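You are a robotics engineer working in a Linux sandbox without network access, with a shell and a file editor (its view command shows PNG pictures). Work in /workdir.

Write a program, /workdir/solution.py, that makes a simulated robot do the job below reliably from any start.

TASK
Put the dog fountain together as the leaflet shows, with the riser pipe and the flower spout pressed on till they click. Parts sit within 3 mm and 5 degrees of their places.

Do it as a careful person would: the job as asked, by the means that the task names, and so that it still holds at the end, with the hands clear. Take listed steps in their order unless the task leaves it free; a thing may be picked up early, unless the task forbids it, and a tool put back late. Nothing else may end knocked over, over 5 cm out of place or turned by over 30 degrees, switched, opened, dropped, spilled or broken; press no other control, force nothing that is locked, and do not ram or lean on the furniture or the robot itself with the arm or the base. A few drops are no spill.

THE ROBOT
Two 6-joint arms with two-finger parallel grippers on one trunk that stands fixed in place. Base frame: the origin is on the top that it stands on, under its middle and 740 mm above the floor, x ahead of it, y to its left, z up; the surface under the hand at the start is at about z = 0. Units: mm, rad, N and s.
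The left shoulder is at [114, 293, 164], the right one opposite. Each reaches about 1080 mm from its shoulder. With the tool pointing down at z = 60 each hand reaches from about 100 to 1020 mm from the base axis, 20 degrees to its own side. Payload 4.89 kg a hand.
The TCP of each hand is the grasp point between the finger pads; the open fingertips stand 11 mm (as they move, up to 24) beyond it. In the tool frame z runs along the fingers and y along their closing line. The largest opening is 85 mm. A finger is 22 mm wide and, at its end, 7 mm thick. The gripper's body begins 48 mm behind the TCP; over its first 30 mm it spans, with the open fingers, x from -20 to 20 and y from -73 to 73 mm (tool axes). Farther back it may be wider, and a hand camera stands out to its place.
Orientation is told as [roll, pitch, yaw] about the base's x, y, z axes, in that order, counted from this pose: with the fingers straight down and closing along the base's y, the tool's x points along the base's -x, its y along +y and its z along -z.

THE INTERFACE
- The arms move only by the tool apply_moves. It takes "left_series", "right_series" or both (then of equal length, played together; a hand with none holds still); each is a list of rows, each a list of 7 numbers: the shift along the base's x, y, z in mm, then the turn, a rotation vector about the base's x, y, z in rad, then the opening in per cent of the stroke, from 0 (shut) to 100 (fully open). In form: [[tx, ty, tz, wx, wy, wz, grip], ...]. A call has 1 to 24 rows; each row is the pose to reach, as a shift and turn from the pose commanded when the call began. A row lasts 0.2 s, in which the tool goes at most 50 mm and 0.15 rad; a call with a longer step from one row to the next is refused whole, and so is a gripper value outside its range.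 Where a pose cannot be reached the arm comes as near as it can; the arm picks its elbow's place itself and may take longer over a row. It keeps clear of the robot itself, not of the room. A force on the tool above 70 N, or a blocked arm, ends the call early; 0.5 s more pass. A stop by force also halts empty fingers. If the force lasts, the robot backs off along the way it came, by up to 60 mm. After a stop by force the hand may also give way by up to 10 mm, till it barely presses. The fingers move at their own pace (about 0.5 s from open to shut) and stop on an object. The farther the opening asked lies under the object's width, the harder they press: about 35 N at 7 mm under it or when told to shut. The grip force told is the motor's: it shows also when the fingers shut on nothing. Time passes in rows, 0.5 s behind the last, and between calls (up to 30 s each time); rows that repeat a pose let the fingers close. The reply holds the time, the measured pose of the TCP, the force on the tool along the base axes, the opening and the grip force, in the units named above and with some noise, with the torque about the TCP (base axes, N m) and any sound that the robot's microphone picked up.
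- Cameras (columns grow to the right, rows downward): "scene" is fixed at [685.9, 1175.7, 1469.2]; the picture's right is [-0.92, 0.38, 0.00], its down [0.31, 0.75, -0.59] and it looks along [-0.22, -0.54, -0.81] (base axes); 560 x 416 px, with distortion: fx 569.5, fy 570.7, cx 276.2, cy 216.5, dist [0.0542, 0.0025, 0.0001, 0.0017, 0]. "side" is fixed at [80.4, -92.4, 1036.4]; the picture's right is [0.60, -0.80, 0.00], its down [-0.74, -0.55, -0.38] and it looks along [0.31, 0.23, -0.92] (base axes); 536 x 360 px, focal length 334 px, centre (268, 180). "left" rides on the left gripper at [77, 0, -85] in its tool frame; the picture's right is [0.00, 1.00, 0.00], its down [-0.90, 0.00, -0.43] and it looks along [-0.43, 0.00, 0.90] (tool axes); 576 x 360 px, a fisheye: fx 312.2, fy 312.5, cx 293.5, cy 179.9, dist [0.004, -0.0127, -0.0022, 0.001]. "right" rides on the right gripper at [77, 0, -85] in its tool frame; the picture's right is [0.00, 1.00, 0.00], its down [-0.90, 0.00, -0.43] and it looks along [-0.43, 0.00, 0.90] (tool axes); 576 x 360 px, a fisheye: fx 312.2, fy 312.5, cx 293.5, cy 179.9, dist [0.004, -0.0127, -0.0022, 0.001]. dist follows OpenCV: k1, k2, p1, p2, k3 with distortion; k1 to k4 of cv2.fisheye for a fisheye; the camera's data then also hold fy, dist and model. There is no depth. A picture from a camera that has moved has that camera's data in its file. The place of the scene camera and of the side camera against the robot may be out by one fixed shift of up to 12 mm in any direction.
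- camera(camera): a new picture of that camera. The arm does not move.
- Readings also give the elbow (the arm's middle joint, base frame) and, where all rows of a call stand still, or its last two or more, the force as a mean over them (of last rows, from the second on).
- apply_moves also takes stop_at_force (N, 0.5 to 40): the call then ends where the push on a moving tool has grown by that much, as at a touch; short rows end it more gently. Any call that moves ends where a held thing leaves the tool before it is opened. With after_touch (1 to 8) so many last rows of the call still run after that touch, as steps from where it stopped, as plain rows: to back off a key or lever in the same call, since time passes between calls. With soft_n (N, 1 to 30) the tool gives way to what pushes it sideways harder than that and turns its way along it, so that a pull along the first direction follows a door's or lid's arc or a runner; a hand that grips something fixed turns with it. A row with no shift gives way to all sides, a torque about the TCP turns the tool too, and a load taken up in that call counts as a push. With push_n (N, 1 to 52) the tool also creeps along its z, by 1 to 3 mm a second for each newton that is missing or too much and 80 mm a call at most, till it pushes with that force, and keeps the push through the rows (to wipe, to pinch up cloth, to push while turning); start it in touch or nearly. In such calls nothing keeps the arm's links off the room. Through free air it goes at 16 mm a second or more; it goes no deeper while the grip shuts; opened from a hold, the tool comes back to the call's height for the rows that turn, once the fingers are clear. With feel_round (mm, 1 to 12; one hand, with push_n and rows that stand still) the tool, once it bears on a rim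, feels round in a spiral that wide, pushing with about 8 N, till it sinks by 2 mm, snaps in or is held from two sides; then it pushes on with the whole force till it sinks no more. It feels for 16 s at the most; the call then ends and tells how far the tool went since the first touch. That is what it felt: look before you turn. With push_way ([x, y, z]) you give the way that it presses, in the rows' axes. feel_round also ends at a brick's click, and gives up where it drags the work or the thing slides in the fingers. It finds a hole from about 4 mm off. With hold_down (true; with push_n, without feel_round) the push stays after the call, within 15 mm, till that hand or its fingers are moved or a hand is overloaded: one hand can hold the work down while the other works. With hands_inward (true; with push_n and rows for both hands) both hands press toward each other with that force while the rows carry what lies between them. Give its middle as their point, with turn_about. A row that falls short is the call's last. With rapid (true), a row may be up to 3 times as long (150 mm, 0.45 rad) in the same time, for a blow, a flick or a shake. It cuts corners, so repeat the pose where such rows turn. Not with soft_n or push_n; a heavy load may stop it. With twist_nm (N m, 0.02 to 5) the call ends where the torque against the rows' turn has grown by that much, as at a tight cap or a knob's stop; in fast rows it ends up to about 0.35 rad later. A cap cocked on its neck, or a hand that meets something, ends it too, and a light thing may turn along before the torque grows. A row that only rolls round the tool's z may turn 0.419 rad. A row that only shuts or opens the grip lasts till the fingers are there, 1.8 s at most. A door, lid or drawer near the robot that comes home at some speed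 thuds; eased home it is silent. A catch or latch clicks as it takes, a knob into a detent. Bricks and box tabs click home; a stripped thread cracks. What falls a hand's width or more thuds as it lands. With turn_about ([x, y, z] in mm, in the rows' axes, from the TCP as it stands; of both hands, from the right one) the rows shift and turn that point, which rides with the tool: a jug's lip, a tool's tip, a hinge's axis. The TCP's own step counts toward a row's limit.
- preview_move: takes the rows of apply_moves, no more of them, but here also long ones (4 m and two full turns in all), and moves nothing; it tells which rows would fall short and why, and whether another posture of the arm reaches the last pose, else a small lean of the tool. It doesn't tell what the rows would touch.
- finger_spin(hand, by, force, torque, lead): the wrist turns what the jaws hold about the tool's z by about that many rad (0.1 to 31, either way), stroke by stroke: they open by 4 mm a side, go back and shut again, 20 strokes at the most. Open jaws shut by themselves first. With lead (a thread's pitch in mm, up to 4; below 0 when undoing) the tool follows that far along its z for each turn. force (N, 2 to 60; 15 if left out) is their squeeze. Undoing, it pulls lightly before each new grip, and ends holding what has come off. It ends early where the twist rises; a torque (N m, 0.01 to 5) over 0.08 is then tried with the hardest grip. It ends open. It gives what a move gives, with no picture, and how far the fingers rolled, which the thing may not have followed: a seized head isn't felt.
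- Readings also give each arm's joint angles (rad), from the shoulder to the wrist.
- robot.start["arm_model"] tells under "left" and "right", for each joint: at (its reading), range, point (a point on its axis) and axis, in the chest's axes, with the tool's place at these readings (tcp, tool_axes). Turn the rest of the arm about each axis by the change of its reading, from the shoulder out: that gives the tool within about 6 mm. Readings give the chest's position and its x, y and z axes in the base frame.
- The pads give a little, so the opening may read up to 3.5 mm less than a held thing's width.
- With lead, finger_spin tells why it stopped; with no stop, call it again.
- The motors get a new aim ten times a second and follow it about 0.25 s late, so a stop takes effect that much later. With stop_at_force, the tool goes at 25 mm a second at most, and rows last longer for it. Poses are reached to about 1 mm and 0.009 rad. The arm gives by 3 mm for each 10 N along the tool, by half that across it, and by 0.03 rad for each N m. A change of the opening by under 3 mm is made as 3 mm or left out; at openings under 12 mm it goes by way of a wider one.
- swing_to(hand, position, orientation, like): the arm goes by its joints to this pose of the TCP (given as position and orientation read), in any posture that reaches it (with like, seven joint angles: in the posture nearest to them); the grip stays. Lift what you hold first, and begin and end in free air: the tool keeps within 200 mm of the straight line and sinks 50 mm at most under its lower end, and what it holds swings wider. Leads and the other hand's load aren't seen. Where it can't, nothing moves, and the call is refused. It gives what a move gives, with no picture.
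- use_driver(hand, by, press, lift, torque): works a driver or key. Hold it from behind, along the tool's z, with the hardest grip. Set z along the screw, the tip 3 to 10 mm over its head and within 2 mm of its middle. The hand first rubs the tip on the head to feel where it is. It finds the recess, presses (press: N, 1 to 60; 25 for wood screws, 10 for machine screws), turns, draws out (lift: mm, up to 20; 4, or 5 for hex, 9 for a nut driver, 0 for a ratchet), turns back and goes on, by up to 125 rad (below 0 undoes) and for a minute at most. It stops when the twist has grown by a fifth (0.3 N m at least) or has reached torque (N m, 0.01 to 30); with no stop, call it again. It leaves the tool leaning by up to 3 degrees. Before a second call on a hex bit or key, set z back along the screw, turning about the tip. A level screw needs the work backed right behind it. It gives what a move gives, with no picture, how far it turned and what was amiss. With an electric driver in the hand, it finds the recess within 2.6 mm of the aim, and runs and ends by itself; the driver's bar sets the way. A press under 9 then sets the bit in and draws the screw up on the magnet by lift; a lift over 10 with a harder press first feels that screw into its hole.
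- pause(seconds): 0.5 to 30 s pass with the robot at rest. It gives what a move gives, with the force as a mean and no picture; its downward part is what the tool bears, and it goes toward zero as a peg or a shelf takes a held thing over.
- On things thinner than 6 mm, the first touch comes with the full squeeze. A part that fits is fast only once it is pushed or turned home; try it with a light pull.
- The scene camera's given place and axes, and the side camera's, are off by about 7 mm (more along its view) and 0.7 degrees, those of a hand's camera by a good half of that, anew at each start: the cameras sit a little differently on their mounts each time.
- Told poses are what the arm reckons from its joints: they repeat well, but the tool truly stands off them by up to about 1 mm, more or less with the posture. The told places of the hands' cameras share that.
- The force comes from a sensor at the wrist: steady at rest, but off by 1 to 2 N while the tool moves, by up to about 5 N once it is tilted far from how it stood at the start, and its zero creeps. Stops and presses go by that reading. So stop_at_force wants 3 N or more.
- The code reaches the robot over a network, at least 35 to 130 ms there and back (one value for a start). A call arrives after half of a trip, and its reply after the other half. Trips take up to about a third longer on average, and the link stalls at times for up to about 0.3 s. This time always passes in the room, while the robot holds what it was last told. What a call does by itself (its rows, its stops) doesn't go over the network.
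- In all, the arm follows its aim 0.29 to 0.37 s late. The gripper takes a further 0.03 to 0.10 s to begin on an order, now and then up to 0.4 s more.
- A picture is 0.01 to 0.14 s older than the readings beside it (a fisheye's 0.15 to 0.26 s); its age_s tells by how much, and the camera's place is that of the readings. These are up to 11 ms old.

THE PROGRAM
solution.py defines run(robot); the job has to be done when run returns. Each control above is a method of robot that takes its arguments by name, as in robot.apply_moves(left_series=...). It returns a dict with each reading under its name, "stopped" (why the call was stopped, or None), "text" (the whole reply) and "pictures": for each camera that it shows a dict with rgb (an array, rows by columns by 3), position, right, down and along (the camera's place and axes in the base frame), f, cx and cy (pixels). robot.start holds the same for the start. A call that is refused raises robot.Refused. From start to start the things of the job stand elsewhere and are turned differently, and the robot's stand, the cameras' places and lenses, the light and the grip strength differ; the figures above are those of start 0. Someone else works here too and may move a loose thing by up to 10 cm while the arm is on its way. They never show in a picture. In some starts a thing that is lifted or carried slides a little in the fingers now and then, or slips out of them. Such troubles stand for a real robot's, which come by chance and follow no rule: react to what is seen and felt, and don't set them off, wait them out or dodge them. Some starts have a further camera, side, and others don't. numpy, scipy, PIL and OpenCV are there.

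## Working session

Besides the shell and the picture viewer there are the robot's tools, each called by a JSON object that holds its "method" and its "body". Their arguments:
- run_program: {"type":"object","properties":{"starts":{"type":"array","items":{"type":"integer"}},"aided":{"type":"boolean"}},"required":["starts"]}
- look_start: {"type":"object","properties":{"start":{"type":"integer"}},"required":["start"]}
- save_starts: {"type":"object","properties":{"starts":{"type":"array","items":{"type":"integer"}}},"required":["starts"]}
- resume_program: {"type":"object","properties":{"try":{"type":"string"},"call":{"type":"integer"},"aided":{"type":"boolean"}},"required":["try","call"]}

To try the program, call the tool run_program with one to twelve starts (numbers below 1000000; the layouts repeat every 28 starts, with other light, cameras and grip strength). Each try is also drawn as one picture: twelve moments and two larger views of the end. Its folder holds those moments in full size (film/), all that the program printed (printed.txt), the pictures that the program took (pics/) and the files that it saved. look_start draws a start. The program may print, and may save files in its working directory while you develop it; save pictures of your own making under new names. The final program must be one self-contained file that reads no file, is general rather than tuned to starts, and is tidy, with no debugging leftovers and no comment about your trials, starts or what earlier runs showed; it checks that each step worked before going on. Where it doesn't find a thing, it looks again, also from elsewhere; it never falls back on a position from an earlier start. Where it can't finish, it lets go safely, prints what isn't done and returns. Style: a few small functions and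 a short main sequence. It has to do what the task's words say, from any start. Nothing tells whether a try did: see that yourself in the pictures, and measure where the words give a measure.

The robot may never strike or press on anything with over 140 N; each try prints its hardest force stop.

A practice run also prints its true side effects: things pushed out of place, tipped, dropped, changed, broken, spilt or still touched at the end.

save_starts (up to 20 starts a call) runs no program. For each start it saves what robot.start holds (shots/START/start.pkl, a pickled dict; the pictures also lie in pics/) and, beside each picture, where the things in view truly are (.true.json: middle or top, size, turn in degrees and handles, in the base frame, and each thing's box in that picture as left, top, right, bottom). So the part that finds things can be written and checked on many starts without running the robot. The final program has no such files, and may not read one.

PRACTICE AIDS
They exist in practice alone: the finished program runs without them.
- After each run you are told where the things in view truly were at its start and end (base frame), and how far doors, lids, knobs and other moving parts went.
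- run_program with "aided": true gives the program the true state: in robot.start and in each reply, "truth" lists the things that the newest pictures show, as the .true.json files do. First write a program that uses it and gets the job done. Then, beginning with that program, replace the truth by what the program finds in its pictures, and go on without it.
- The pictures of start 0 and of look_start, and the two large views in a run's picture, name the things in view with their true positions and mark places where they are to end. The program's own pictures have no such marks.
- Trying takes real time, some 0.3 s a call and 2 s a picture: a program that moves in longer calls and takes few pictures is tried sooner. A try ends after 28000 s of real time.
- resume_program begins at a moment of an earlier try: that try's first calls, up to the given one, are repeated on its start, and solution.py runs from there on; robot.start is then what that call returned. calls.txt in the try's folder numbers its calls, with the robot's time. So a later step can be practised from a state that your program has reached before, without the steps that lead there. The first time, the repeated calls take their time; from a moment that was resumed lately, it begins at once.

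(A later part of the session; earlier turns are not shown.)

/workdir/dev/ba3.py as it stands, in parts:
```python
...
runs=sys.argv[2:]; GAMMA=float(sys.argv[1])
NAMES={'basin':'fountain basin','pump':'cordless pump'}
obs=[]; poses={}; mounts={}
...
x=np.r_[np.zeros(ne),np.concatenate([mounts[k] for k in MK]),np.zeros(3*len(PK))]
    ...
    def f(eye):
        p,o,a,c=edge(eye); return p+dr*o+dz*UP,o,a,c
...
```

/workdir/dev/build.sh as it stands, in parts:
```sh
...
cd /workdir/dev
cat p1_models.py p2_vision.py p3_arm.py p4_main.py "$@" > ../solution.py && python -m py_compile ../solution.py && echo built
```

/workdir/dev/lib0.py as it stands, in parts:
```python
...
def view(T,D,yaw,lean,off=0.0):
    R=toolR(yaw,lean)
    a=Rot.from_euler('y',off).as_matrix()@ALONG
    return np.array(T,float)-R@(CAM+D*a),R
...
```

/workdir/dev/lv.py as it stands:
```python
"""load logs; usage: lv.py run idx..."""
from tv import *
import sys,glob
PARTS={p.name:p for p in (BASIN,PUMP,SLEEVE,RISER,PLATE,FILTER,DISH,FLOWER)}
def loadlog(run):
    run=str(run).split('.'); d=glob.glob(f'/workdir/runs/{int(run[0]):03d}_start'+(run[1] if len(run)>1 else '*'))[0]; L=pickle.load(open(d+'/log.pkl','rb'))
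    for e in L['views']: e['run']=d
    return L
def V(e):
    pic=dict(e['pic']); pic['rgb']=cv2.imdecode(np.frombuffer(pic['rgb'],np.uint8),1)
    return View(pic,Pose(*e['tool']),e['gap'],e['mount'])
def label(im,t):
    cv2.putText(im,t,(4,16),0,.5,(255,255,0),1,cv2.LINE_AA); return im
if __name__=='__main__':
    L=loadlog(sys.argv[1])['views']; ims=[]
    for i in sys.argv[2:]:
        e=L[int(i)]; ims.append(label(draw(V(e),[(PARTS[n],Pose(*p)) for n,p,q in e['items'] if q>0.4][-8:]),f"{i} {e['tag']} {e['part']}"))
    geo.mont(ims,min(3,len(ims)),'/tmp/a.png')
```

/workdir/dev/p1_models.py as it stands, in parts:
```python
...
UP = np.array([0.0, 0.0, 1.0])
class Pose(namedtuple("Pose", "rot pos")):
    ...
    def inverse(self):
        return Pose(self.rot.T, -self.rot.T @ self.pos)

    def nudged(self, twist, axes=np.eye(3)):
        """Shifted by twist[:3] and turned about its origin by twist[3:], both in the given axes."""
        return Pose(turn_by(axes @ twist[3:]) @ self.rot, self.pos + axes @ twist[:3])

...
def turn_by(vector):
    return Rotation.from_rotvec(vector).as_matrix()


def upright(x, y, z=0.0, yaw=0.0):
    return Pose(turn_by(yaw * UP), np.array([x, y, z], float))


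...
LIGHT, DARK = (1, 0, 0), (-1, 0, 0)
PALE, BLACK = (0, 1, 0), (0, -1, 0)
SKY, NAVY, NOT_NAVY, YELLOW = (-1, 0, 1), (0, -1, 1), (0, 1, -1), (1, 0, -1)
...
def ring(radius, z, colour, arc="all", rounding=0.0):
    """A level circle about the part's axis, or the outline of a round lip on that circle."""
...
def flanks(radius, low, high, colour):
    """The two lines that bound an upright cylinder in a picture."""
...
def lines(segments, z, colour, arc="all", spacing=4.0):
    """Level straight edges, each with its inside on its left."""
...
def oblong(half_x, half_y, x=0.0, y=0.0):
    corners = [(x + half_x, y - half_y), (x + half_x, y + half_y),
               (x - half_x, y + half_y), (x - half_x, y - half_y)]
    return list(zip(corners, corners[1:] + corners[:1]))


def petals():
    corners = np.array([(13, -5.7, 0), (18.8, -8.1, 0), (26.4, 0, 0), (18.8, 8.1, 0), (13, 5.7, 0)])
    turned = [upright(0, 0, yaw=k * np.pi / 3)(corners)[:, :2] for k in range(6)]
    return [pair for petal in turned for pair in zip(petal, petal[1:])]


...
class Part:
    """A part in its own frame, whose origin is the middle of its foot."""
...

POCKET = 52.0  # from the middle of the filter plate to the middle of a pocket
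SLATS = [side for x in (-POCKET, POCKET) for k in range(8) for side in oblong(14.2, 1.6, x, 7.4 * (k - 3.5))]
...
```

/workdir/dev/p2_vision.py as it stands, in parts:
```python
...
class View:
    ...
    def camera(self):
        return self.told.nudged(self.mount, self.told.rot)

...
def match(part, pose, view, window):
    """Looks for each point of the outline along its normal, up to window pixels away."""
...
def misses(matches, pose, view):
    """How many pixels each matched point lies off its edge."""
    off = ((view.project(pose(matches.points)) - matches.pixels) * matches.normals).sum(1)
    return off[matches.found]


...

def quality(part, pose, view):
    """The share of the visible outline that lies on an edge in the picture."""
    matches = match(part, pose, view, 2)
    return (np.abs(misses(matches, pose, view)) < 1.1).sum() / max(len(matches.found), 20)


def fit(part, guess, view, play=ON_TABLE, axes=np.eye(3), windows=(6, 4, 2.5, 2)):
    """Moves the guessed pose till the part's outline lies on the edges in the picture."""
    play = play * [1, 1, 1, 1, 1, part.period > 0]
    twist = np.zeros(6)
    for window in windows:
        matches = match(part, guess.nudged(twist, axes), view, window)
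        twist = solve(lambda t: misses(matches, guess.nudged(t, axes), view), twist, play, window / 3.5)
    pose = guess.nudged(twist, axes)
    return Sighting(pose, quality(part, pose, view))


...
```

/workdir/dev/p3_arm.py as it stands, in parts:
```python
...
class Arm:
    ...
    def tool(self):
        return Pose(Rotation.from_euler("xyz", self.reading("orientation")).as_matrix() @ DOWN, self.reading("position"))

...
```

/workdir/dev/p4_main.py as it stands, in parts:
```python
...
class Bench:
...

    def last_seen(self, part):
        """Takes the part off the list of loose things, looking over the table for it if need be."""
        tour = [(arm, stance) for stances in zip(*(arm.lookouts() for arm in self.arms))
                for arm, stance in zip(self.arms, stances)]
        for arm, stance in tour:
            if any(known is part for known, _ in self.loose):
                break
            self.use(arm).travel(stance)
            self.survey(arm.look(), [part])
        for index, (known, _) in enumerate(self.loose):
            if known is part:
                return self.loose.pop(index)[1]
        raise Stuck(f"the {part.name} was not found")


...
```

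View /tmp/a.png

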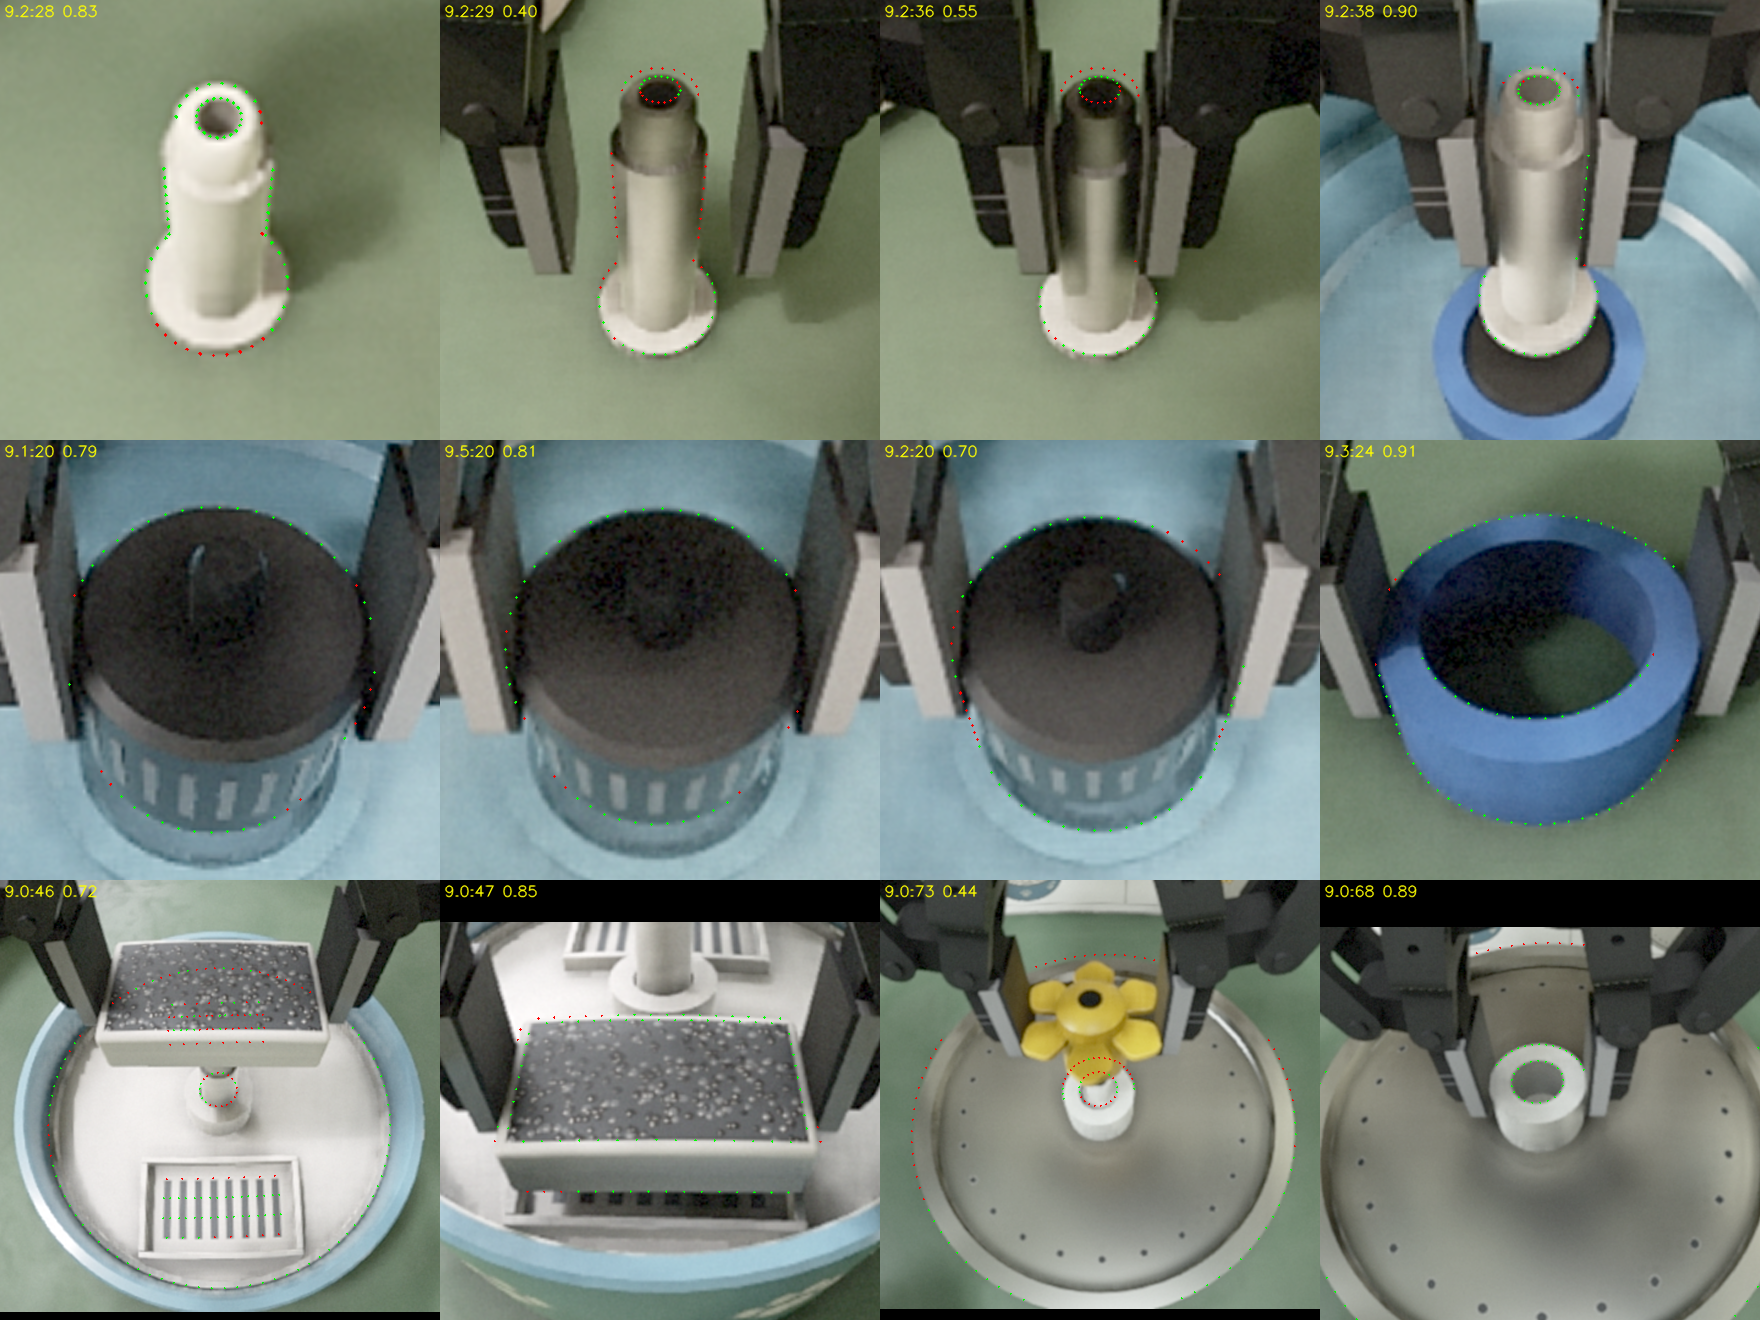

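```bash
cd /workdir/dev; python - <<'EOF'
s=open('p1_models.py').read()
i=s.index('POCKET = 52.0')
s=s[:i]+'''def slats(x):
    """The dark slots in the floor of a pocket whose middle lies at x."""
    return lines([side for k in range(8) for side in oblong(14.1, 1.45, x, 7.4 * (k - 3.5))], 3.4, DARK, spacing=14)


POCKET_OFFSET = 52.0  # from the middle of the filter plate

RIM = Part("basin", [ring(92.3, 73.8, SKY, rounding=6.1)], [], 98, 78)
BASIN = Part("basin", [*RIM.edges, ring(28, 14.8, PALE, "far"), ring(22, 12.4, BLACK)], [], 98, 78)
PUMP = Part("pump", [ring(20, 27.5, BLACK, "far"), ring(20, 27.5, GREY, "near"), ring(19.9, 0.5, BLACK, "near")],
            [(19.5, 0, 27)], 20, 42, width=40, tips=10, entry=15, seat=9)
SLEEVE = Part("foam sleeve", [ring(28.2, 21.7, NAVY, "far"), ring(20.3, 21.6, NOT_NAVY, "near"),
                              ring(28, -0.3, NAVY, "near"), flanks(28.1, 3, 20, NAVY)],
              [(28, 0, 22)], 28, 22, width=54, tips=5, entry=51, seat=15, grip=50)
RISER = Part("riser pipe", [ring(3.2, 65.5, DARK), ring(5.6, 65.1, LIGHT, "far"), ring(13.2, 3.5, LIGHT, "far"),
                            ring(12.9, 1.6, LIGHT, "near"), flanks(8.2, 28, 55, LIGHT)],
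             [(8, 0, 56), (5.6, 56, 65)], 13, 66, width=16, tips=26, entry=51, seat=39, snaps=True)
PLATE = Part("filter plate", [ring(88.1, 7.5, LIGHT, rounding=1.8), ring(8.9, 21.2, DARK),
                              slats(-POCKET_OFFSET), slats(POCKET_OFFSET)],
             [(89, 0, 3), (16, 0, 21)], 89, 22, period=np.pi, width=32, tips=6, entry=105, seat=45)
POCKET = Part("pocket", [slats(0)], [], 40, 10, period=np.pi)
FILTER = Part("carbon filter", [lines(oblong(17.2, 30.25), 16.9, DARK), lines(oblong(19.7, 32.7), 16.3, LIGHT, "far"),
                                lines(oblong(19.8, 33), 0.8, LIGHT, "near")],
              [(19, 0, 16)], 39, 17, period=np.pi, width=66, tips=6, entry=55, seat=48)
DISH = Part("drinking dish", [ring(99.1, 8.9, LIGHT), ring(16.3, 21.6, LIGHT, "far"), ring(8.8, 21.7, DARK)],
            [(98, 0, 2), (16, 0, 22)], 99, 22, width=32, tips=6, entry=105, seat=70)
FLOWER = Part("flower spout", [lines(petals(), 24.4, YELLOW), ring(3.7, 33.3, DARK)],
              [(11, 0, 29)], 25, 33, period=np.pi / 3, width=43, tips=10, entry=105, seat=95, snaps=True)
STEPS = [PUMP, SLEEVE, RISER, PLATE, FILTER, FILTER, DISH, FLOWER]
'''
s=s.replace("PALE, BLACK = (0, 1, 0), (0, -1, 0)","PALE, BLACK, GREY = (0, 1, 0), (0, -1, 0), (1, -1, 0)")
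open('p1_models.py','w').write(s)

s=open('p2_vision.py').read()
i=s.index('def quality'); j=s.index('def fit(')
s=s[:i]+'''def quality(part, pose, view):
    """The share of the visible outline that lies on an edge in the picture."""
    slack = 0.8 + 0.25 * view.lens["f"] / np.linalg.norm(view.camera.pos - pose([0, 0, part.height / 2]))
    matches = match(part, pose, view, 2)
    return (np.abs(misses(matches, pose, view)) < slack).sum() / max(len(matches.found), 20)


'''+s[j:]
open('p2_vision.py','w').write(s)
EOF
sed -i 's/PARTS={p.name:p for p in (BASIN,/PARTS={p.name:p for p in (POCKET,BASIN,/' lv.py
python ba3.py 1 9.0 9.1 9.2 9.3 9.4 9.5 2>&1 | grep -v Warn | grep -v pocket
cat > th.py <<'EOF'
"""Offline test of the in-hand estimate."""
from lv import *
NAMES={'pump':'cordless pump'}
SLID=np.array([0,0.7,1,0,0,0.012])
def in_hand(part,held,v):
    exp=v.tool@held; axes=turn_by(v.tool.yaw*UP)
    fits=[fit(part,exp.nudged([0,0,-s,0,0,0]*np.ones(6)),v,SLID,axes,(3,2)) for s in range(0,15,2)]
    return max(fits,key=lambda f:f.quality-0.004*abs(f.pose.pos[2]-exp.pos[2])),fits
for r in sys.argv[1:]:
    L=loadlog(r)['views']; hover=None
    for k,e in enumerate(L):
        if not e['part'] or not e['mount'].any(): continue
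        P=PARTS[e['part']]; v=V(e); ts=[t for t in e['truth'] if t['name']==NAMES.get(P.name,P.name)]
        if not ts: continue
        t=min(ts,key=lambda t:np.linalg.norm(np.subtract(t['centre'],v.tool.pos)))
        g=upright(*t['centre'][:2],0,np.radians(t['yaw']))
        if e['tag']=='pick_up' and v.tool.pos[2]>80: hover=fit(P,g,v); print(r,k,P.name,'hover q %.2f'%hover.quality); continue
        if e['tag']=='pick_up':
            s=fit(P,hover.pose,v); d=v.tool.rot.T@(s.pose.pos-hover.pose.pos); print('     close',d,'dyaw %.3f'%(s.pose.yaw-hover.pose.yaw),'q %.2f'%s.quality); held=v.tool.inverse()@hover.pose; continue
        if abs(e['gap']-P.width)>4 or e['tag']=='last_seen': continue
        b,fs=in_hand(P,held,v); ex=v.tool@held
        print('     ',k,e['tag'][:6],'true slide %.1f'%(ex([0,0,P.height/2])[2]-t['centre'][2]),'tilt',t['tilt'],'est',turn_by(v.tool.yaw*UP).T@(b.pose.pos-ex.pos),'dyaw %.3f q %.2f'%(b.pose.yaw-ex.yaw,b.quality),np.array([f.quality for f in fs]).round(2))
EOF
python th.py 8 9.0 9.1 9.2 9.3 9.4 9.5 2>&1 | cut -c1-170 | awk '!/ (2[1-6]) (sight|put_in).* tilt [2-9]/'
```

```text
171 views 75 poses
cost 0.4400237749684527 21771
cost 0.44118855523638206 21781
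cost 0.44115633255200887 21777
basin         0 dr -0.05 dz +0.01 (±0.01,0.04) | calibrate 0.99 m-0.01 s0.36
basin         1 dr -0.06 dz +0.05 (±0.01,0.06) | calibrate 1.00 m+0.01 s0.24
basin         2 dr -0.05 dz -0.24 (±0.01,0.05) | calibrate 0.89 m-0.01 s0.69
pump          0 dr -0.01 dz +0.09 (±0.02,0.08) | pick_up 0.96 m-0.03 s0.27 | closed 0.89 m+0.01 s0.28 | put_in 0.93 m+0.03 s0.22
pump          1 dr -0.07 dz +0.08 (±0.03,0.11) | pick_up 0.88 m-0.05 s0.62 | closed 0.78 m+0.05 s0.60 | put_in 0.89 m+0.12 s0.40
pump          2 dr -0.05 dz +0.05 (±0.04,0.13) | pick_up 0.80 m+0.04 s0.44 | closed 0.83 m+0.01 s0.30 | put_in 0.00 m-1.53 s1.56
foam sleeve   0 dr -0.03 dz -0.02 (±0.02,0.07) | pick_up 1.00 m-0.14 s0.29 | closed 0.89 m+0.37 s0.51 | put_in 1.00 m+0.17 s0.20
foam sleeve   1 dr -0.08 dz -0.13 (±0.04,0.08) | pick_up 0.99 m-0.02 s0.23 | closed 1.00 m+0.09 s0.24 | put_in 1.00 m+0.00 s0.15
foam sleeve   2 dr -0.06 dz -0.25 (±0.04,0.10) | pick_up 1.00 m-0.08 s0.24 | closed 1.00 m+0.07 s0.35 | put_in 1.00 m+0.16 s0.24
foam sleeve   3 dr -0.04 dz -0.00 (±0.03,0.15) | pick_up 0.93 m-0.21 s0.32 | closed 1.00 m+0.53 s0.27 | put_in 1.00 m+0.12 s0.30
riser pipe    0 dr +0.01 dz -0.08 (±0.01,0.06) | pick_up 0.92 m-0.03 s0.36 | closed 0.63 m+0.18 s0.85 | put_in 1.00 m+0.15 s0.24
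riser pipe    1 dr +0.01 dz -0.10 (±0.04,0.09) | pick_up 0.54 m+0.04 s0.48 | closed 0.26 m+0.43 s0.84 | put_in 0.94 m-0.22 s0.34
riser pipe    2 dr -0.03 dz -0.07 (±0.03,0.11) | pick_up 0.94 m+0.02 s0.29 | closed 0.88 m-0.01 s0.46 | put_in 0.87 m-0.22 s0.20
riser pipe    3 dr +0.15 dz +0.71 (±0.04,0.11) | pick_up 0.98 m+0.02 s0.38 | closed 0.70 m+0.07 s0.51 | put_in 0.90 m-0.49 s0.38
riser pipe    4 dr -0.01 dz -0.00 (±0.02,0.15) | pick_up 0.68 m+0.00 s0.42 | put_in 0.98 m-0.09 s0.29
filter plate  0 dr +0.04 dz -0.15 (±0.04,0.07) | pick_up 1.00 m-0.00 s0.22 | closed 0.99 m-0.08 s0.18 | put_in 0.71 m+0.40 s0.27
filter plate  1 dr -0.02 dz -0.19 (±0.02,0.06) | pick_up 0.99 m+0.11 s0.39 | closed 0.94 m+0.03 s0.40 | put_in 0.48 m-0.54 s0.34
filter plate  2 dr +0.02 dz -0.20 (±0.02,0.08) | pick_up 0.96 m-0.03 s0.53 | closed 0.91 m-0.03 s0.48 | put_in 0.99 m+0.06 s0.39
filter plate  3 dr -0.03 dz +0.24 (±0.02,0.08) | pick_up 0.96 m+0.00 s0.42 | closed 0.84 m-0.02 s0.67 | put_in 0.99 m+0.10 s0.30
carbon filter 0 dr -0.00 dz -0.09 (±0.02,0.07) | pick_up 1.00 m+0.06 s0.47 | closed 1.00 m-0.02 s0.28 | put_in 1.00 m+0.06 s0.42
carbon filter 1 dr -0.04 dz +0.06 (±0.03,0.08) | pick_up 0.96 m-0.03 s0.43 | closed 0.97 m+0.08 s0.31 | put_in 0.92 m+0.03 s0.19
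carbon filter 2 dr +0.05 dz +0.11 (±0.07,0.12) | pick_up 1.00 m-0.03 s0.20 | closed 1.00 m+0.02 s0.24 | put_in 0.00 m+2.19 s0.02
drinking dish 0 dr -0.06 dz +0.04 (±0.07,0.09) | pick_up 0.93 m-0.04 s0.17 | closed 0.83 m-0.03 s0.14 | put_in 0.87 m+0.07 s0.15
drinking dish 1 dr -0.04 dz -0.06 (±0.05,0.10) | pick_up 1.00 m-0.03 s0.17 | closed 1.00 m+0.03 s0.08 | put_in 1.00 m-0.05 s0.13
drinking dish 2 dr -0.02 dz -0.03 (±0.03,0.09) | pick_up 1.00 m+0.06 s0.21 | closed 1.00 m-0.01 s0.08 | put_in 0.68 m-0.29 s0.48
flower spout  0 dr +0.09 dz +0.02 (±0.02,0.10) | pick_up 0.94 m+0.03 s0.43 | closed 0.82 m-0.17 s0.44 | put_in 0.98 m+0.09 s0.37
flower spout  1 dr -0.03 dz +0.09 (±0.03,0.10) | pick_up 1.00 m+0.01 s0.25 | closed 1.00 m-0.12 s0.20 | put_in 1.00 m+0.22 s0.13
mean mount [-0.314 -0.052  0.744 -3.469  2.928 -1.283] 
change [-0.063  0.505  0.308  1.616  0.272 -0.102] [0.624 0.248 0.041 1.05  2.463 1.408]
8 16 pump hover q 0.87
8 18 pump hover q 0.79
     close [-0.3    0.036  0.001] dyaw 0.000 q 0.87
     close [-0.41  -0.006  0.001] dyaw 0.000 q 0.73
      21 find_s true slide 5.3 tilt 0 est [-0.    -0.146 -4.026] dyaw 0.000 q 0.85 [0.19 0.8  0.85 0.84 0.26 0.25 0.16 0.18]
      22 put_in true slide 5.2 tilt 0 est [ 0.    -0.094 -4.037] dyaw 0.000 q 0.82 [0.22 0.79 0.82 0.82 0.12 0.19 0.16 0.37]
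8 24 foam sleeve hover q 0.07
8 25 foam sleeve hover q 0.98
8 26 foam sleeve hover q 0.99
     close [ 0.214 -0.179 -0.001] dyaw 0.000 q 0.99
     close [ 0.029 -0.599 -0.002] dyaw 0.000 q 1.00
      29 find_s true slide 0.9 tilt 0 est [ 0.    -0.379 -0.5  ] dyaw 0.000 q 0.99 [0.99 0.99 0.19 0.19 0.11 0.11 0.07 0.11]
      30 put_in true slide 0.3 tilt 0 est [-0.    -0.543 -0.655] dyaw 0.000 q 0.98 [0.98 0.98 0.25 0.09 0.09 0.07 0.07 0.06]
8 32 riser pipe hover q 0.99
     close [-0.295  0.055 -0.001] dyaw 0.000 q 0.96
     close [-0.276  0.93  -0.003] dyaw 0.000 q 0.94
      35 find_s true slide 0.2 tilt 0 est [0.    1.213 0.115] dyaw 0.000 q 0.78 [0.78 0.61 0.4  0.21 0.16 0.21 0.11 0.23]
      36 put_in true slide 0.3 tilt 0 est [-0.     0.564  0.056] dyaw 0.000 q 0.78 [0.78 0.56 0.48 0.25 0.23 0.17 0.18 0.19]
8 38 filter plate hover q 0.98
     close [-0.013  0.2   -0.002] dyaw -0.002 q 0.87
     close [-0.078  0.178 -0.01 ] dyaw -0.003 q 0.87
      41 find_s true slide 0.1 tilt 0 est [ 0.     0.376 -0.007] dyaw -0.001 q 0.88 [0.85 0.88 0.45 0.31 0.22 0.21 0.25 0.19]
      42 find_s true slide 0.1 tilt 0 est [-0.     0.398 -0.027] dyaw -0.002 q 0.87 [0.86 0.87 0.45 0.31 0.23 0.21 0.23 0.18]
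      43 find_s true slide -0.2 tilt 0 est [-0.     0.135  0.133] dyaw -0.001 q 0.91 [0.91 0.91 0.66 0.33 0.27 0.23 0.23 0.2 ]
      44 find_s true slide -0.2 tilt 0 est [-0.     0.029  0.274] dyaw -0.001 q 0.91 [0.91 0.91 0.69 0.33 0.28 0.23 0.24 0.22]
9.0 16 pump hover q 0.90
     close [-1.718 -1.413  0.001] dyaw 0.000 q 0.11
9.0 18 pump hover q 0.88
9.0 19 pump hover q 0.99
     close [-0.247  0.052 -0.061] dyaw 0.000 q 0.97
     close [-0.273 -0.908 -0.067] dyaw 0.000 q 0.95
      22 sight_ true slide -0.1 tilt 0 est [-0.     0.113  1.391] dyaw 0.000 q 0.44 [0.44 0.32 0.25 0.19 0.22 0.15 0.2  0.23]
      23 put_in true slide -0.1 tilt 0 est [-0.     0.241  1.049] dyaw 0.000 q 0.45 [0.45 0.32 0.16 0.19 0.21 0.19 0.14 0.17]
9.0 25 foam sleeve hover q 0.99
     close [-0.063 -0.218 -0.   ] dyaw 0.000 q 1.00
     close [-0.207 -0.435 -0.   ] dyaw 0.000 q 0.99
      28 sight_ true slide 6.1 tilt 0 est [-0.    -0.417 -6.042] dyaw 0.000 q 0.98 [0.18 0.26 0.98 0.96 0.96 0.23 0.19 0.18]
      29 put_in true slide 7.2 tilt 0 est [-0.    -0.55  -6.419] dyaw 0.000 q 0.99 [0.2  0.2  0.99 0.99 0.99 0.23 0.2  0.16]
9.0 31 riser pipe hover q 1.00
     close [-0.312  0.028  0.   ] dyaw 0.000 q 0.92
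     close [-0.265  0.6    0.002] dyaw 0.000 q 0.94
      34 sight_ true slide -0.1 tilt 0 est [ 0.     0.498 -0.366] dyaw 0.000 q 0.76 [0.76 0.55 0.42 0.35 0.19 0.19 0.24 0.18]
      35 put_in true slide -0.2 tilt 0 est [-0.     0.592 -0.64 ] dyaw 0.000 q 0.72 [0.72 0.7  0.44 0.39 0.19 0.19 0.15 0.2 ]
9.0 37 filter plate hover q 1.00
     close [ 0.21  -0.378  0.027] dyaw -0.006 q 0.96
     close [ 0.352 -0.821  0.046] dyaw -0.006 q 0.93
      40 sight_ true slide 0.4 tilt 0 est [-0.    -0.266  0.437] dyaw 0.009 q 0.68 [0.68 0.6  0.44 0.11 0.08 0.16 0.2  0.12]
      41 put_in true slide -0.3 tilt 0 est [ 0.    -0.292  0.592] dyaw 0.005 q 0.99 [0.99 0.95 0.29 0.07 0.1  0.19 0.25 0.18]
9.0 43 carbon filter hover q 1.00
     close [-0.165 -0.257  0.   ] dyaw -0.004 q 1.00
     close [-0.076 -0.775  0.002] dyaw -0.002 q 1.00
      46 sight_ true slide 0.6 tilt 1 est [ 0.     0.112 -0.998] dyaw 0.000 q 0.68 [0.64 0.68 0.17 0.21 0.2  0.25 0.22 0.25]
      47 put_in true slide 0.2 tilt 0 est [-0.    -0.101 -0.58 ] dyaw -0.008 q 0.77 [0.77 0.74 0.2  0.22 0.2  0.27 0.25 0.26]
      48 sight_ true slide 0.4 tilt 1 est [ 0.    -0.275 -0.489] dyaw -0.005 q 0.75 [0.75 0.72 0.26 0.17 0.2  0.26 0.26 0.28]
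      49 put_in true slide 0.1 tilt 1 est [ 0.   -0.15 -0.8 ] dyaw -0.008 q 0.69 [0.69 0.66 0.14 0.26 0.18 0.24 0.28 0.15]
      50 sight_ true slide -0.2 tilt 1 est [-0.    0.08 -0.09] dyaw -0.006 q 0.80 [0.8  0.75 0.17 0.18 0.17 0.25 0.25 0.33]
      51 sight_ true slide -0.2 tilt 1 est [ 0.     0.121 -0.092] dyaw -0.006 q 0.82 [0.82 0.75 0.16 0.18 0.16 0.24 0.24 0.33]
      52 put_in true slide -0.3 tilt 0 est [ 0.    -0.041 -0.68 ] dyaw -0.008 q 0.75 [0.75 0.72 0.2  0.24 0.2  0.25 0.23 0.32]
      53 sight_ true slide -0.5 tilt 0 est [ 0.     0.168 -0.094] dyaw -0.005 q 0.75 [0.75 0.74 0.15 0.18 0.2  0.23 0.29 0.29]
      54 sight_ true slide -0.5 tilt 0 est [-0.     0.088 -0.259] dyaw -0.005 q 0.71 [0.71 0.69 0.16 0.19 0.2  0.25 0.24 0.29]
      55 sight_ true slide -0.4 tilt 0 est [-0.     0.007 -0.369] dyaw -0.004 q 0.68 [0.68 0.68 0.17 0.18 0.22 0.26 0.22 0.32]
      56 put_in true slide 0.7 tilt 0 est [-0.     0.031 -0.76 ] dyaw -0.007 q 0.77 [0.77 0.73 0.15 0.25 0.22 0.25 0.18 0.25]
9.0 58 carbon filter hover q 1.00
     close [0.374 0.282 0.001] dyaw 0.001 q 1.00
     close [0.081 0.06  0.   ] dyaw 0.004 q 1.00
      61 sight_ true slide 0.0 tilt 0 est [-0.     1.247  0.134] dyaw 0.005 q 0.87 [0.87 0.86 0.31 0.28 0.29 0.25 0.2  0.15]
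      62 put_in true slide -0.4 tilt 0 est [ 0.     1.228 -0.638] dyaw 0.001 q 0.88 [0.88 0.82 0.32 0.33 0.33 0.29 0.3  0.14]
9.0 64 drinking dish hover q 1.00
     close [0.21  0.205 0.   ] dyaw 0.000 q 0.91
     close [0.532 0.309 0.   ] dyaw 0.000 q 0.91
      67 sight_ true slide 6.5 tilt 0 est [-0.     0.357 -7.387] dyaw 0.000 q 0.70 [0.05 0.08 0.39 0.69 0.7  0.69 0.09 0.05]
      68 put_in true slide 7.0 tilt 0 est [ 0.     0.386 -7.692] dyaw 0.000 q 0.57 [0.07 0.17 0.39 0.51 0.57 0.52 0.08 0.08]
9.0 70 flower spout hover q 1.00
     close [0.032 0.202 0.   ] dyaw -0.004 q 0.94
     close [0.041 0.942 0.   ] dyaw -0.005 q 0.89
      73 sight_ true slide 0.5 tilt 0 est [ 0.     0.231 -0.122] dyaw -0.001 q 0.94 [0.94 0.94 0.14 0.07 0.08 0.06 0.03 0.03]
      74 sight_ true slide 0.5 tilt 0 est [-0.     0.125  0.074] dyaw -0.001 q 0.94 [0.93 0.94 0.17 0.06 0.07 0.03 0.04 0.03]
      75 sight_ true slide 0.5 tilt 0 est [-0.     0.587  0.009] dyaw 0.001 q 0.93 [0.93 0.93 0.15 0.04 0.08 0.03 0.05 0.04]
      76 sight_ true slide 0.2 tilt 0 est [ 0.     0.297 -0.274] dyaw -0.003 q 0.92 [0.92 0.9  0.18 0.14 0.1  0.1  0.07 0.05]
      77 put_in true slide 0.2 tilt 0 est [0.    0.565 0.255] dyaw 0.001 q 0.89 [0.89 0.88 0.18 0.08 0.11 0.06 0.07 0.06]
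9.1 16 pump hover q 0.85
     close [0.358 0.066 0.043] dyaw 0.000 q 0.93
     close [0.35  0.182 0.042] dyaw 0.000 q 0.92
      19 sight_ true slide 0.2 tilt 0 est [ 0.    -0.237 -0.58 ] dyaw 0.000 q 0.94 [0.94 0.94 0.29 0.23 0.31 0.28 0.3  0.19]
      20 put_in true slide 0.3 tilt 0 est [ 0.    -0.308 -0.805] dyaw 0.000 q 0.84 [0.84 0.82 0.29 0.19 0.27 0.18 0.21 0.21]
9.2 16 pump hover q 0.96
     close [ 0.18  -0.126  0.044] dyaw 0.000 q 0.97
     close [ 0.155 -0.743  0.037] dyaw 0.000 q 0.92
      19 sight_ true slide 0.5 tilt 0 est [ 0.    -0.154 -0.477] dyaw 0.000 q 0.92 [0.9  0.92 0.74 0.22 0.22 0.17 0.19 0.22]
      20 put_in true slide -0.2 tilt 0 est [-0.     0.108 -0.429] dyaw 0.000 q 0.78 [0.76 0.78 0.38 0.17 0.26 0.21 0.22 0.23]
9.2 22 foam sleeve hover q 1.00
     close [ 0.195 -0.311  0.001] dyaw 0.000 q 1.00
     close [ 0.23  -0.818  0.004] dyaw 0.000 q 0.99
      25 sight_ true slide 0.5 tilt 0 est [ 0.    -0.277 -0.751] dyaw 0.000 q 0.99 [0.99 0.98 0.81 0.27 0.17 0.17 0.15 0.16]
      26 put_in true slide 0.7 tilt 0 est [ 0.    -0.363 -1.087] dyaw 0.000 q 1.00 [1.   1.   0.94 0.3  0.24 0.17 0.16 0.15]
9.2 28 riser pipe hover q 1.00
     close [-0.335  0.277  0.   ] dyaw 0.000 q 0.58
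9.2 30 riser pipe hover q 1.00
     close [-0.13   0.326  0.   ] dyaw 0.000 q 0.61
9.2 32 riser pipe hover q 0.99
     close [ 0.165 -0.01   0.   ] dyaw 0.000 q 0.64
9.2 34 riser pipe hover q 0.99
     close [0.031 0.252 0.   ] dyaw 0.000 q 0.68
     close [-0.045  1.18   0.   ] dyaw 0.000 q 0.63
      37 sight_ true slide 0.3 tilt 0 est [ 0.     1.085 -0.518] dyaw 0.000 q 0.59 [0.59 0.44 0.43 0.38 0.19 0.18 0.15 0.18]
      38 put_in true slide -0.3 tilt 0 est [-0.     0.503 -1.664] dyaw 0.000 q 0.27 [0.26 0.27 0.22 0.18 0.23 0.21 0.21 0.19]
9.2 40 filter plate hover q 1.00
9.2 42 filter plate hover q 1.00
     close [-0.02  -0.06  -0.002] dyaw 0.000 q 1.00
     close [ 0.043 -0.251  0.007] dyaw 0.000 q 0.99
9.3 16 pump hover q 0.99
     close [-0.083  0.128 -0.01 ] dyaw 0.000 q 0.88
     close [-0.175 -0.802 -0.02 ] dyaw 0.000 q 0.75
      19 sight_ true slide -0.2 tilt 0 est [ 0.    -0.622  0.529] dyaw 0.000 q 0.92 [0.92 0.4  0.33 0.27 0.13 0.23 0.21 0.21]
      20 put_in true slide 0.1 tilt 0 est [ 0.    -0.42   0.841] dyaw 0.000 q 0.76 [0.76 0.3  0.23 0.25 0.18 0.22 0.23 0.12]
9.3 22 foam sleeve hover q 0.99
     close [ 0.242  0.109 -0.   ] dyaw 0.000 q 0.99
     close [ 0.172 -0.859 -0.002] dyaw 0.000 q 0.98
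      25 sight_ true slide 125.4 tilt 0 est [-0.    -0.09  -7.431] dyaw 0.000 q 0.16 [0.06 0.08 0.05 0.12 0.16 0.04 0.01 0.01]
      26 put_in true slide 60.9 tilt 0 est [-0.    -0.032 -2.281] dyaw 0.000 q 0.06 [0.04 0.06 0.02 0.   0.02 0.02 0.02 0.04]
9.4 16 pump hover q 0.87
     close [ 0.195 -0.338  0.075] dyaw 0.000 q 0.92
     close [ 0.345 -1.415  0.136] dyaw 0.000 q 0.82
      19 sight_ true slide -0.7 tilt 0 est [-0.    -0.962  0.18 ] dyaw 0.000 q 0.82 [0.82 0.77 0.37 0.33 0.25 0.2  0.18 0.28]
      20 put_in true slide -0.3 tilt 0 est [ 0.    -0.837  0.999] dyaw 0.000 q 0.70 [0.7  0.28 0.19 0.13 0.17 0.17 0.13 0.09]
9.4 22 foam sleeve hover q 0.99
     close [0.232 0.024 0.   ] dyaw 0.000 q 0.99
     close [ 0.234 -0.769 -0.002] dyaw 0.000 q 0.94
      25 sight_ true slide 4.4 tilt 0 est [ 0.    -1.049 -4.743] dyaw 0.000 q 0.98 [0.21 0.94 0.98 0.96 0.65 0.14 0.11 0.07]
      26 put_in true slide 6.2 tilt 0 est [ 0.    -0.543 -7.157] dyaw 0.000 q 1.00 [0.19 0.21 0.99 0.99 0.99 1.   0.2  0.18]
9.4 28 riser pipe hover q 0.97
     close [-0.188  0.201  0.   ] dyaw 0.000 q 0.70
     close [-0.064 -0.743  0.   ] dyaw 0.000 q 0.57
9.4 31 riser pipe hover q 0.97
     close [-0.368  0.1    0.   ] dyaw 0.000 q 0.65
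9.4 33 riser pipe hover q 0.97
     close [-0.442  0.128  0.   ] dyaw 0.000 q 0.68
9.4 35 riser pipe hover q 0.99
     close [-0.446  0.118  0.   ] dyaw 0.000 q 0.69
     close [-0.496 -0.839  0.   ] dyaw 0.000 q 0.56
9.4 38 riser pipe hover q 0.97
     close [-0.245  0.052  0.   ] dyaw 0.000 q 0.65
     close [-0.194 -0.027  0.   ] dyaw 0.000 q 0.61
      41 sight_ true slide -0.2 tilt 0 est [0.    0.798 0.209] dyaw 0.000 q 0.82 [0.82 0.71 0.51 0.23 0.2  0.16 0.32 0.32]
      42 put_in true slide -0.0 tilt 0 est [-0.     0.756  0.162] dyaw 0.000 q 0.78 [0.78 0.67 0.59 0.29 0.22 0.21 0.23 0.25]
9.4 44 filter plate hover q 1.00
     close [ 0.531 -0.396  0.061] dyaw -0.002 q 0.99
     close [ 0.515 -1.182  0.061] dyaw -0.002 q 0.97
      47 sight_ true slide -0.2 tilt 0 est [ 0.    -1.083  0.211] dyaw 0.003 q 0.94 [0.94 0.9  0.53 0.24 0.14 0.16 0.16 0.23]
      48 put_in true slide -0.2 tilt 0 est [-0.   -0.83  0.31] dyaw 0.002 q 1.00 [1.   1.   0.65 0.08 0.13 0.15 0.24 0.22]
9.4 50 carbon filter hover q 1.00
     close [-0.292 -0.422  0.002] dyaw -0.003 q 1.00
     close [-0.434 -1.317  0.004] dyaw -0.012 q 1.00
      53 sight_ true slide 0.4 tilt 0 est [ 0.    -0.648 -0.817] dyaw -0.008 q 0.78 [0.78 0.73 0.22 0.29 0.25 0.14 0.19 0.19]
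      54 put_in true slide 0.6 tilt 0 est [-0.    -0.777 -1.113] dyaw -0.006 q 0.86 [0.86 0.84 0.24 0.28 0.33 0.11 0.21 0.22]
      55 sight_ true slide 0.4 tilt 0 est [ 0.    -0.784 -0.775] dyaw -0.007 q 0.80 [0.8  0.75 0.22 0.34 0.33 0.14 0.2  0.22]
      56 sight_ true slide 0.4 tilt 0 est [ 0.    -0.799 -1.029] dyaw -0.007 q 0.74 [0.74 0.7  0.24 0.29 0.35 0.13 0.17 0.26]
      57 put_in true slide -0.5 tilt 0 est [ 0.    -0.771 -0.874] dyaw -0.006 q 0.83 [0.83 0.8  0.18 0.29 0.34 0.17 0.2  0.22]
      58 sight_ true slide -0.2 tilt 0 est [-0.    -1.013 -0.763] dyaw -0.007 q 0.79 [0.79 0.78 0.24 0.32 0.37 0.15 0.21 0.18]
      59 put_in true slide 0.4 tilt 0 est [ 0.    -0.866 -0.644] dyaw -0.006 q 0.87 [0.87 0.86 0.19 0.29 0.35 0.22 0.24 0.22]
      60 sight_ true slide -0.0 tilt 0 est [-0.    -0.772 -0.884] dyaw -0.008 q 0.78 [0.78 0.72 0.24 0.29 0.33 0.12 0.17 0.21]
      61 put_in true slide -0.5 tilt 0 est [-0.    -1.051 -0.211] dyaw -0.006 q 0.88 [0.88 0.87 0.19 0.34 0.35 0.21 0.23 0.17]
9.5 16 pump hover q 0.94
     close [ 0.159 -0.325  0.04 ] dyaw 0.000 q 0.99
     close [ 0.104 -0.431  0.027] dyaw 0.000 q 0.82
      19 sight_ true slide -0.4 tilt 0 est [ 0.    -0.767  0.517] dyaw 0.000 q 0.89 [0.89 0.73 0.28 0.22 0.26 0.18 0.16 0.18]
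      20 put_in true slide -0.3 tilt 0 est [ 0.    -0.7    0.707] dyaw 0.000 q 0.82 [0.82 0.35 0.29 0.29 0.24 0.26 0.25 0.25]
      25 sight_ true slide 0.1 tilt 11 est [ 0.    -0.77   0.513] dyaw 0.000 q 0.70 [0.7  0.4  0.25 0.28 0.33 0.25 0.29 0.42]
      26 put_in true slide -1.0 tilt 11 est [-0.    -0.571  0.517] dyaw 0.000 q 0.59 [0.59 0.42 0.37 0.4  0.47 0.27 0.25 0.23]
```

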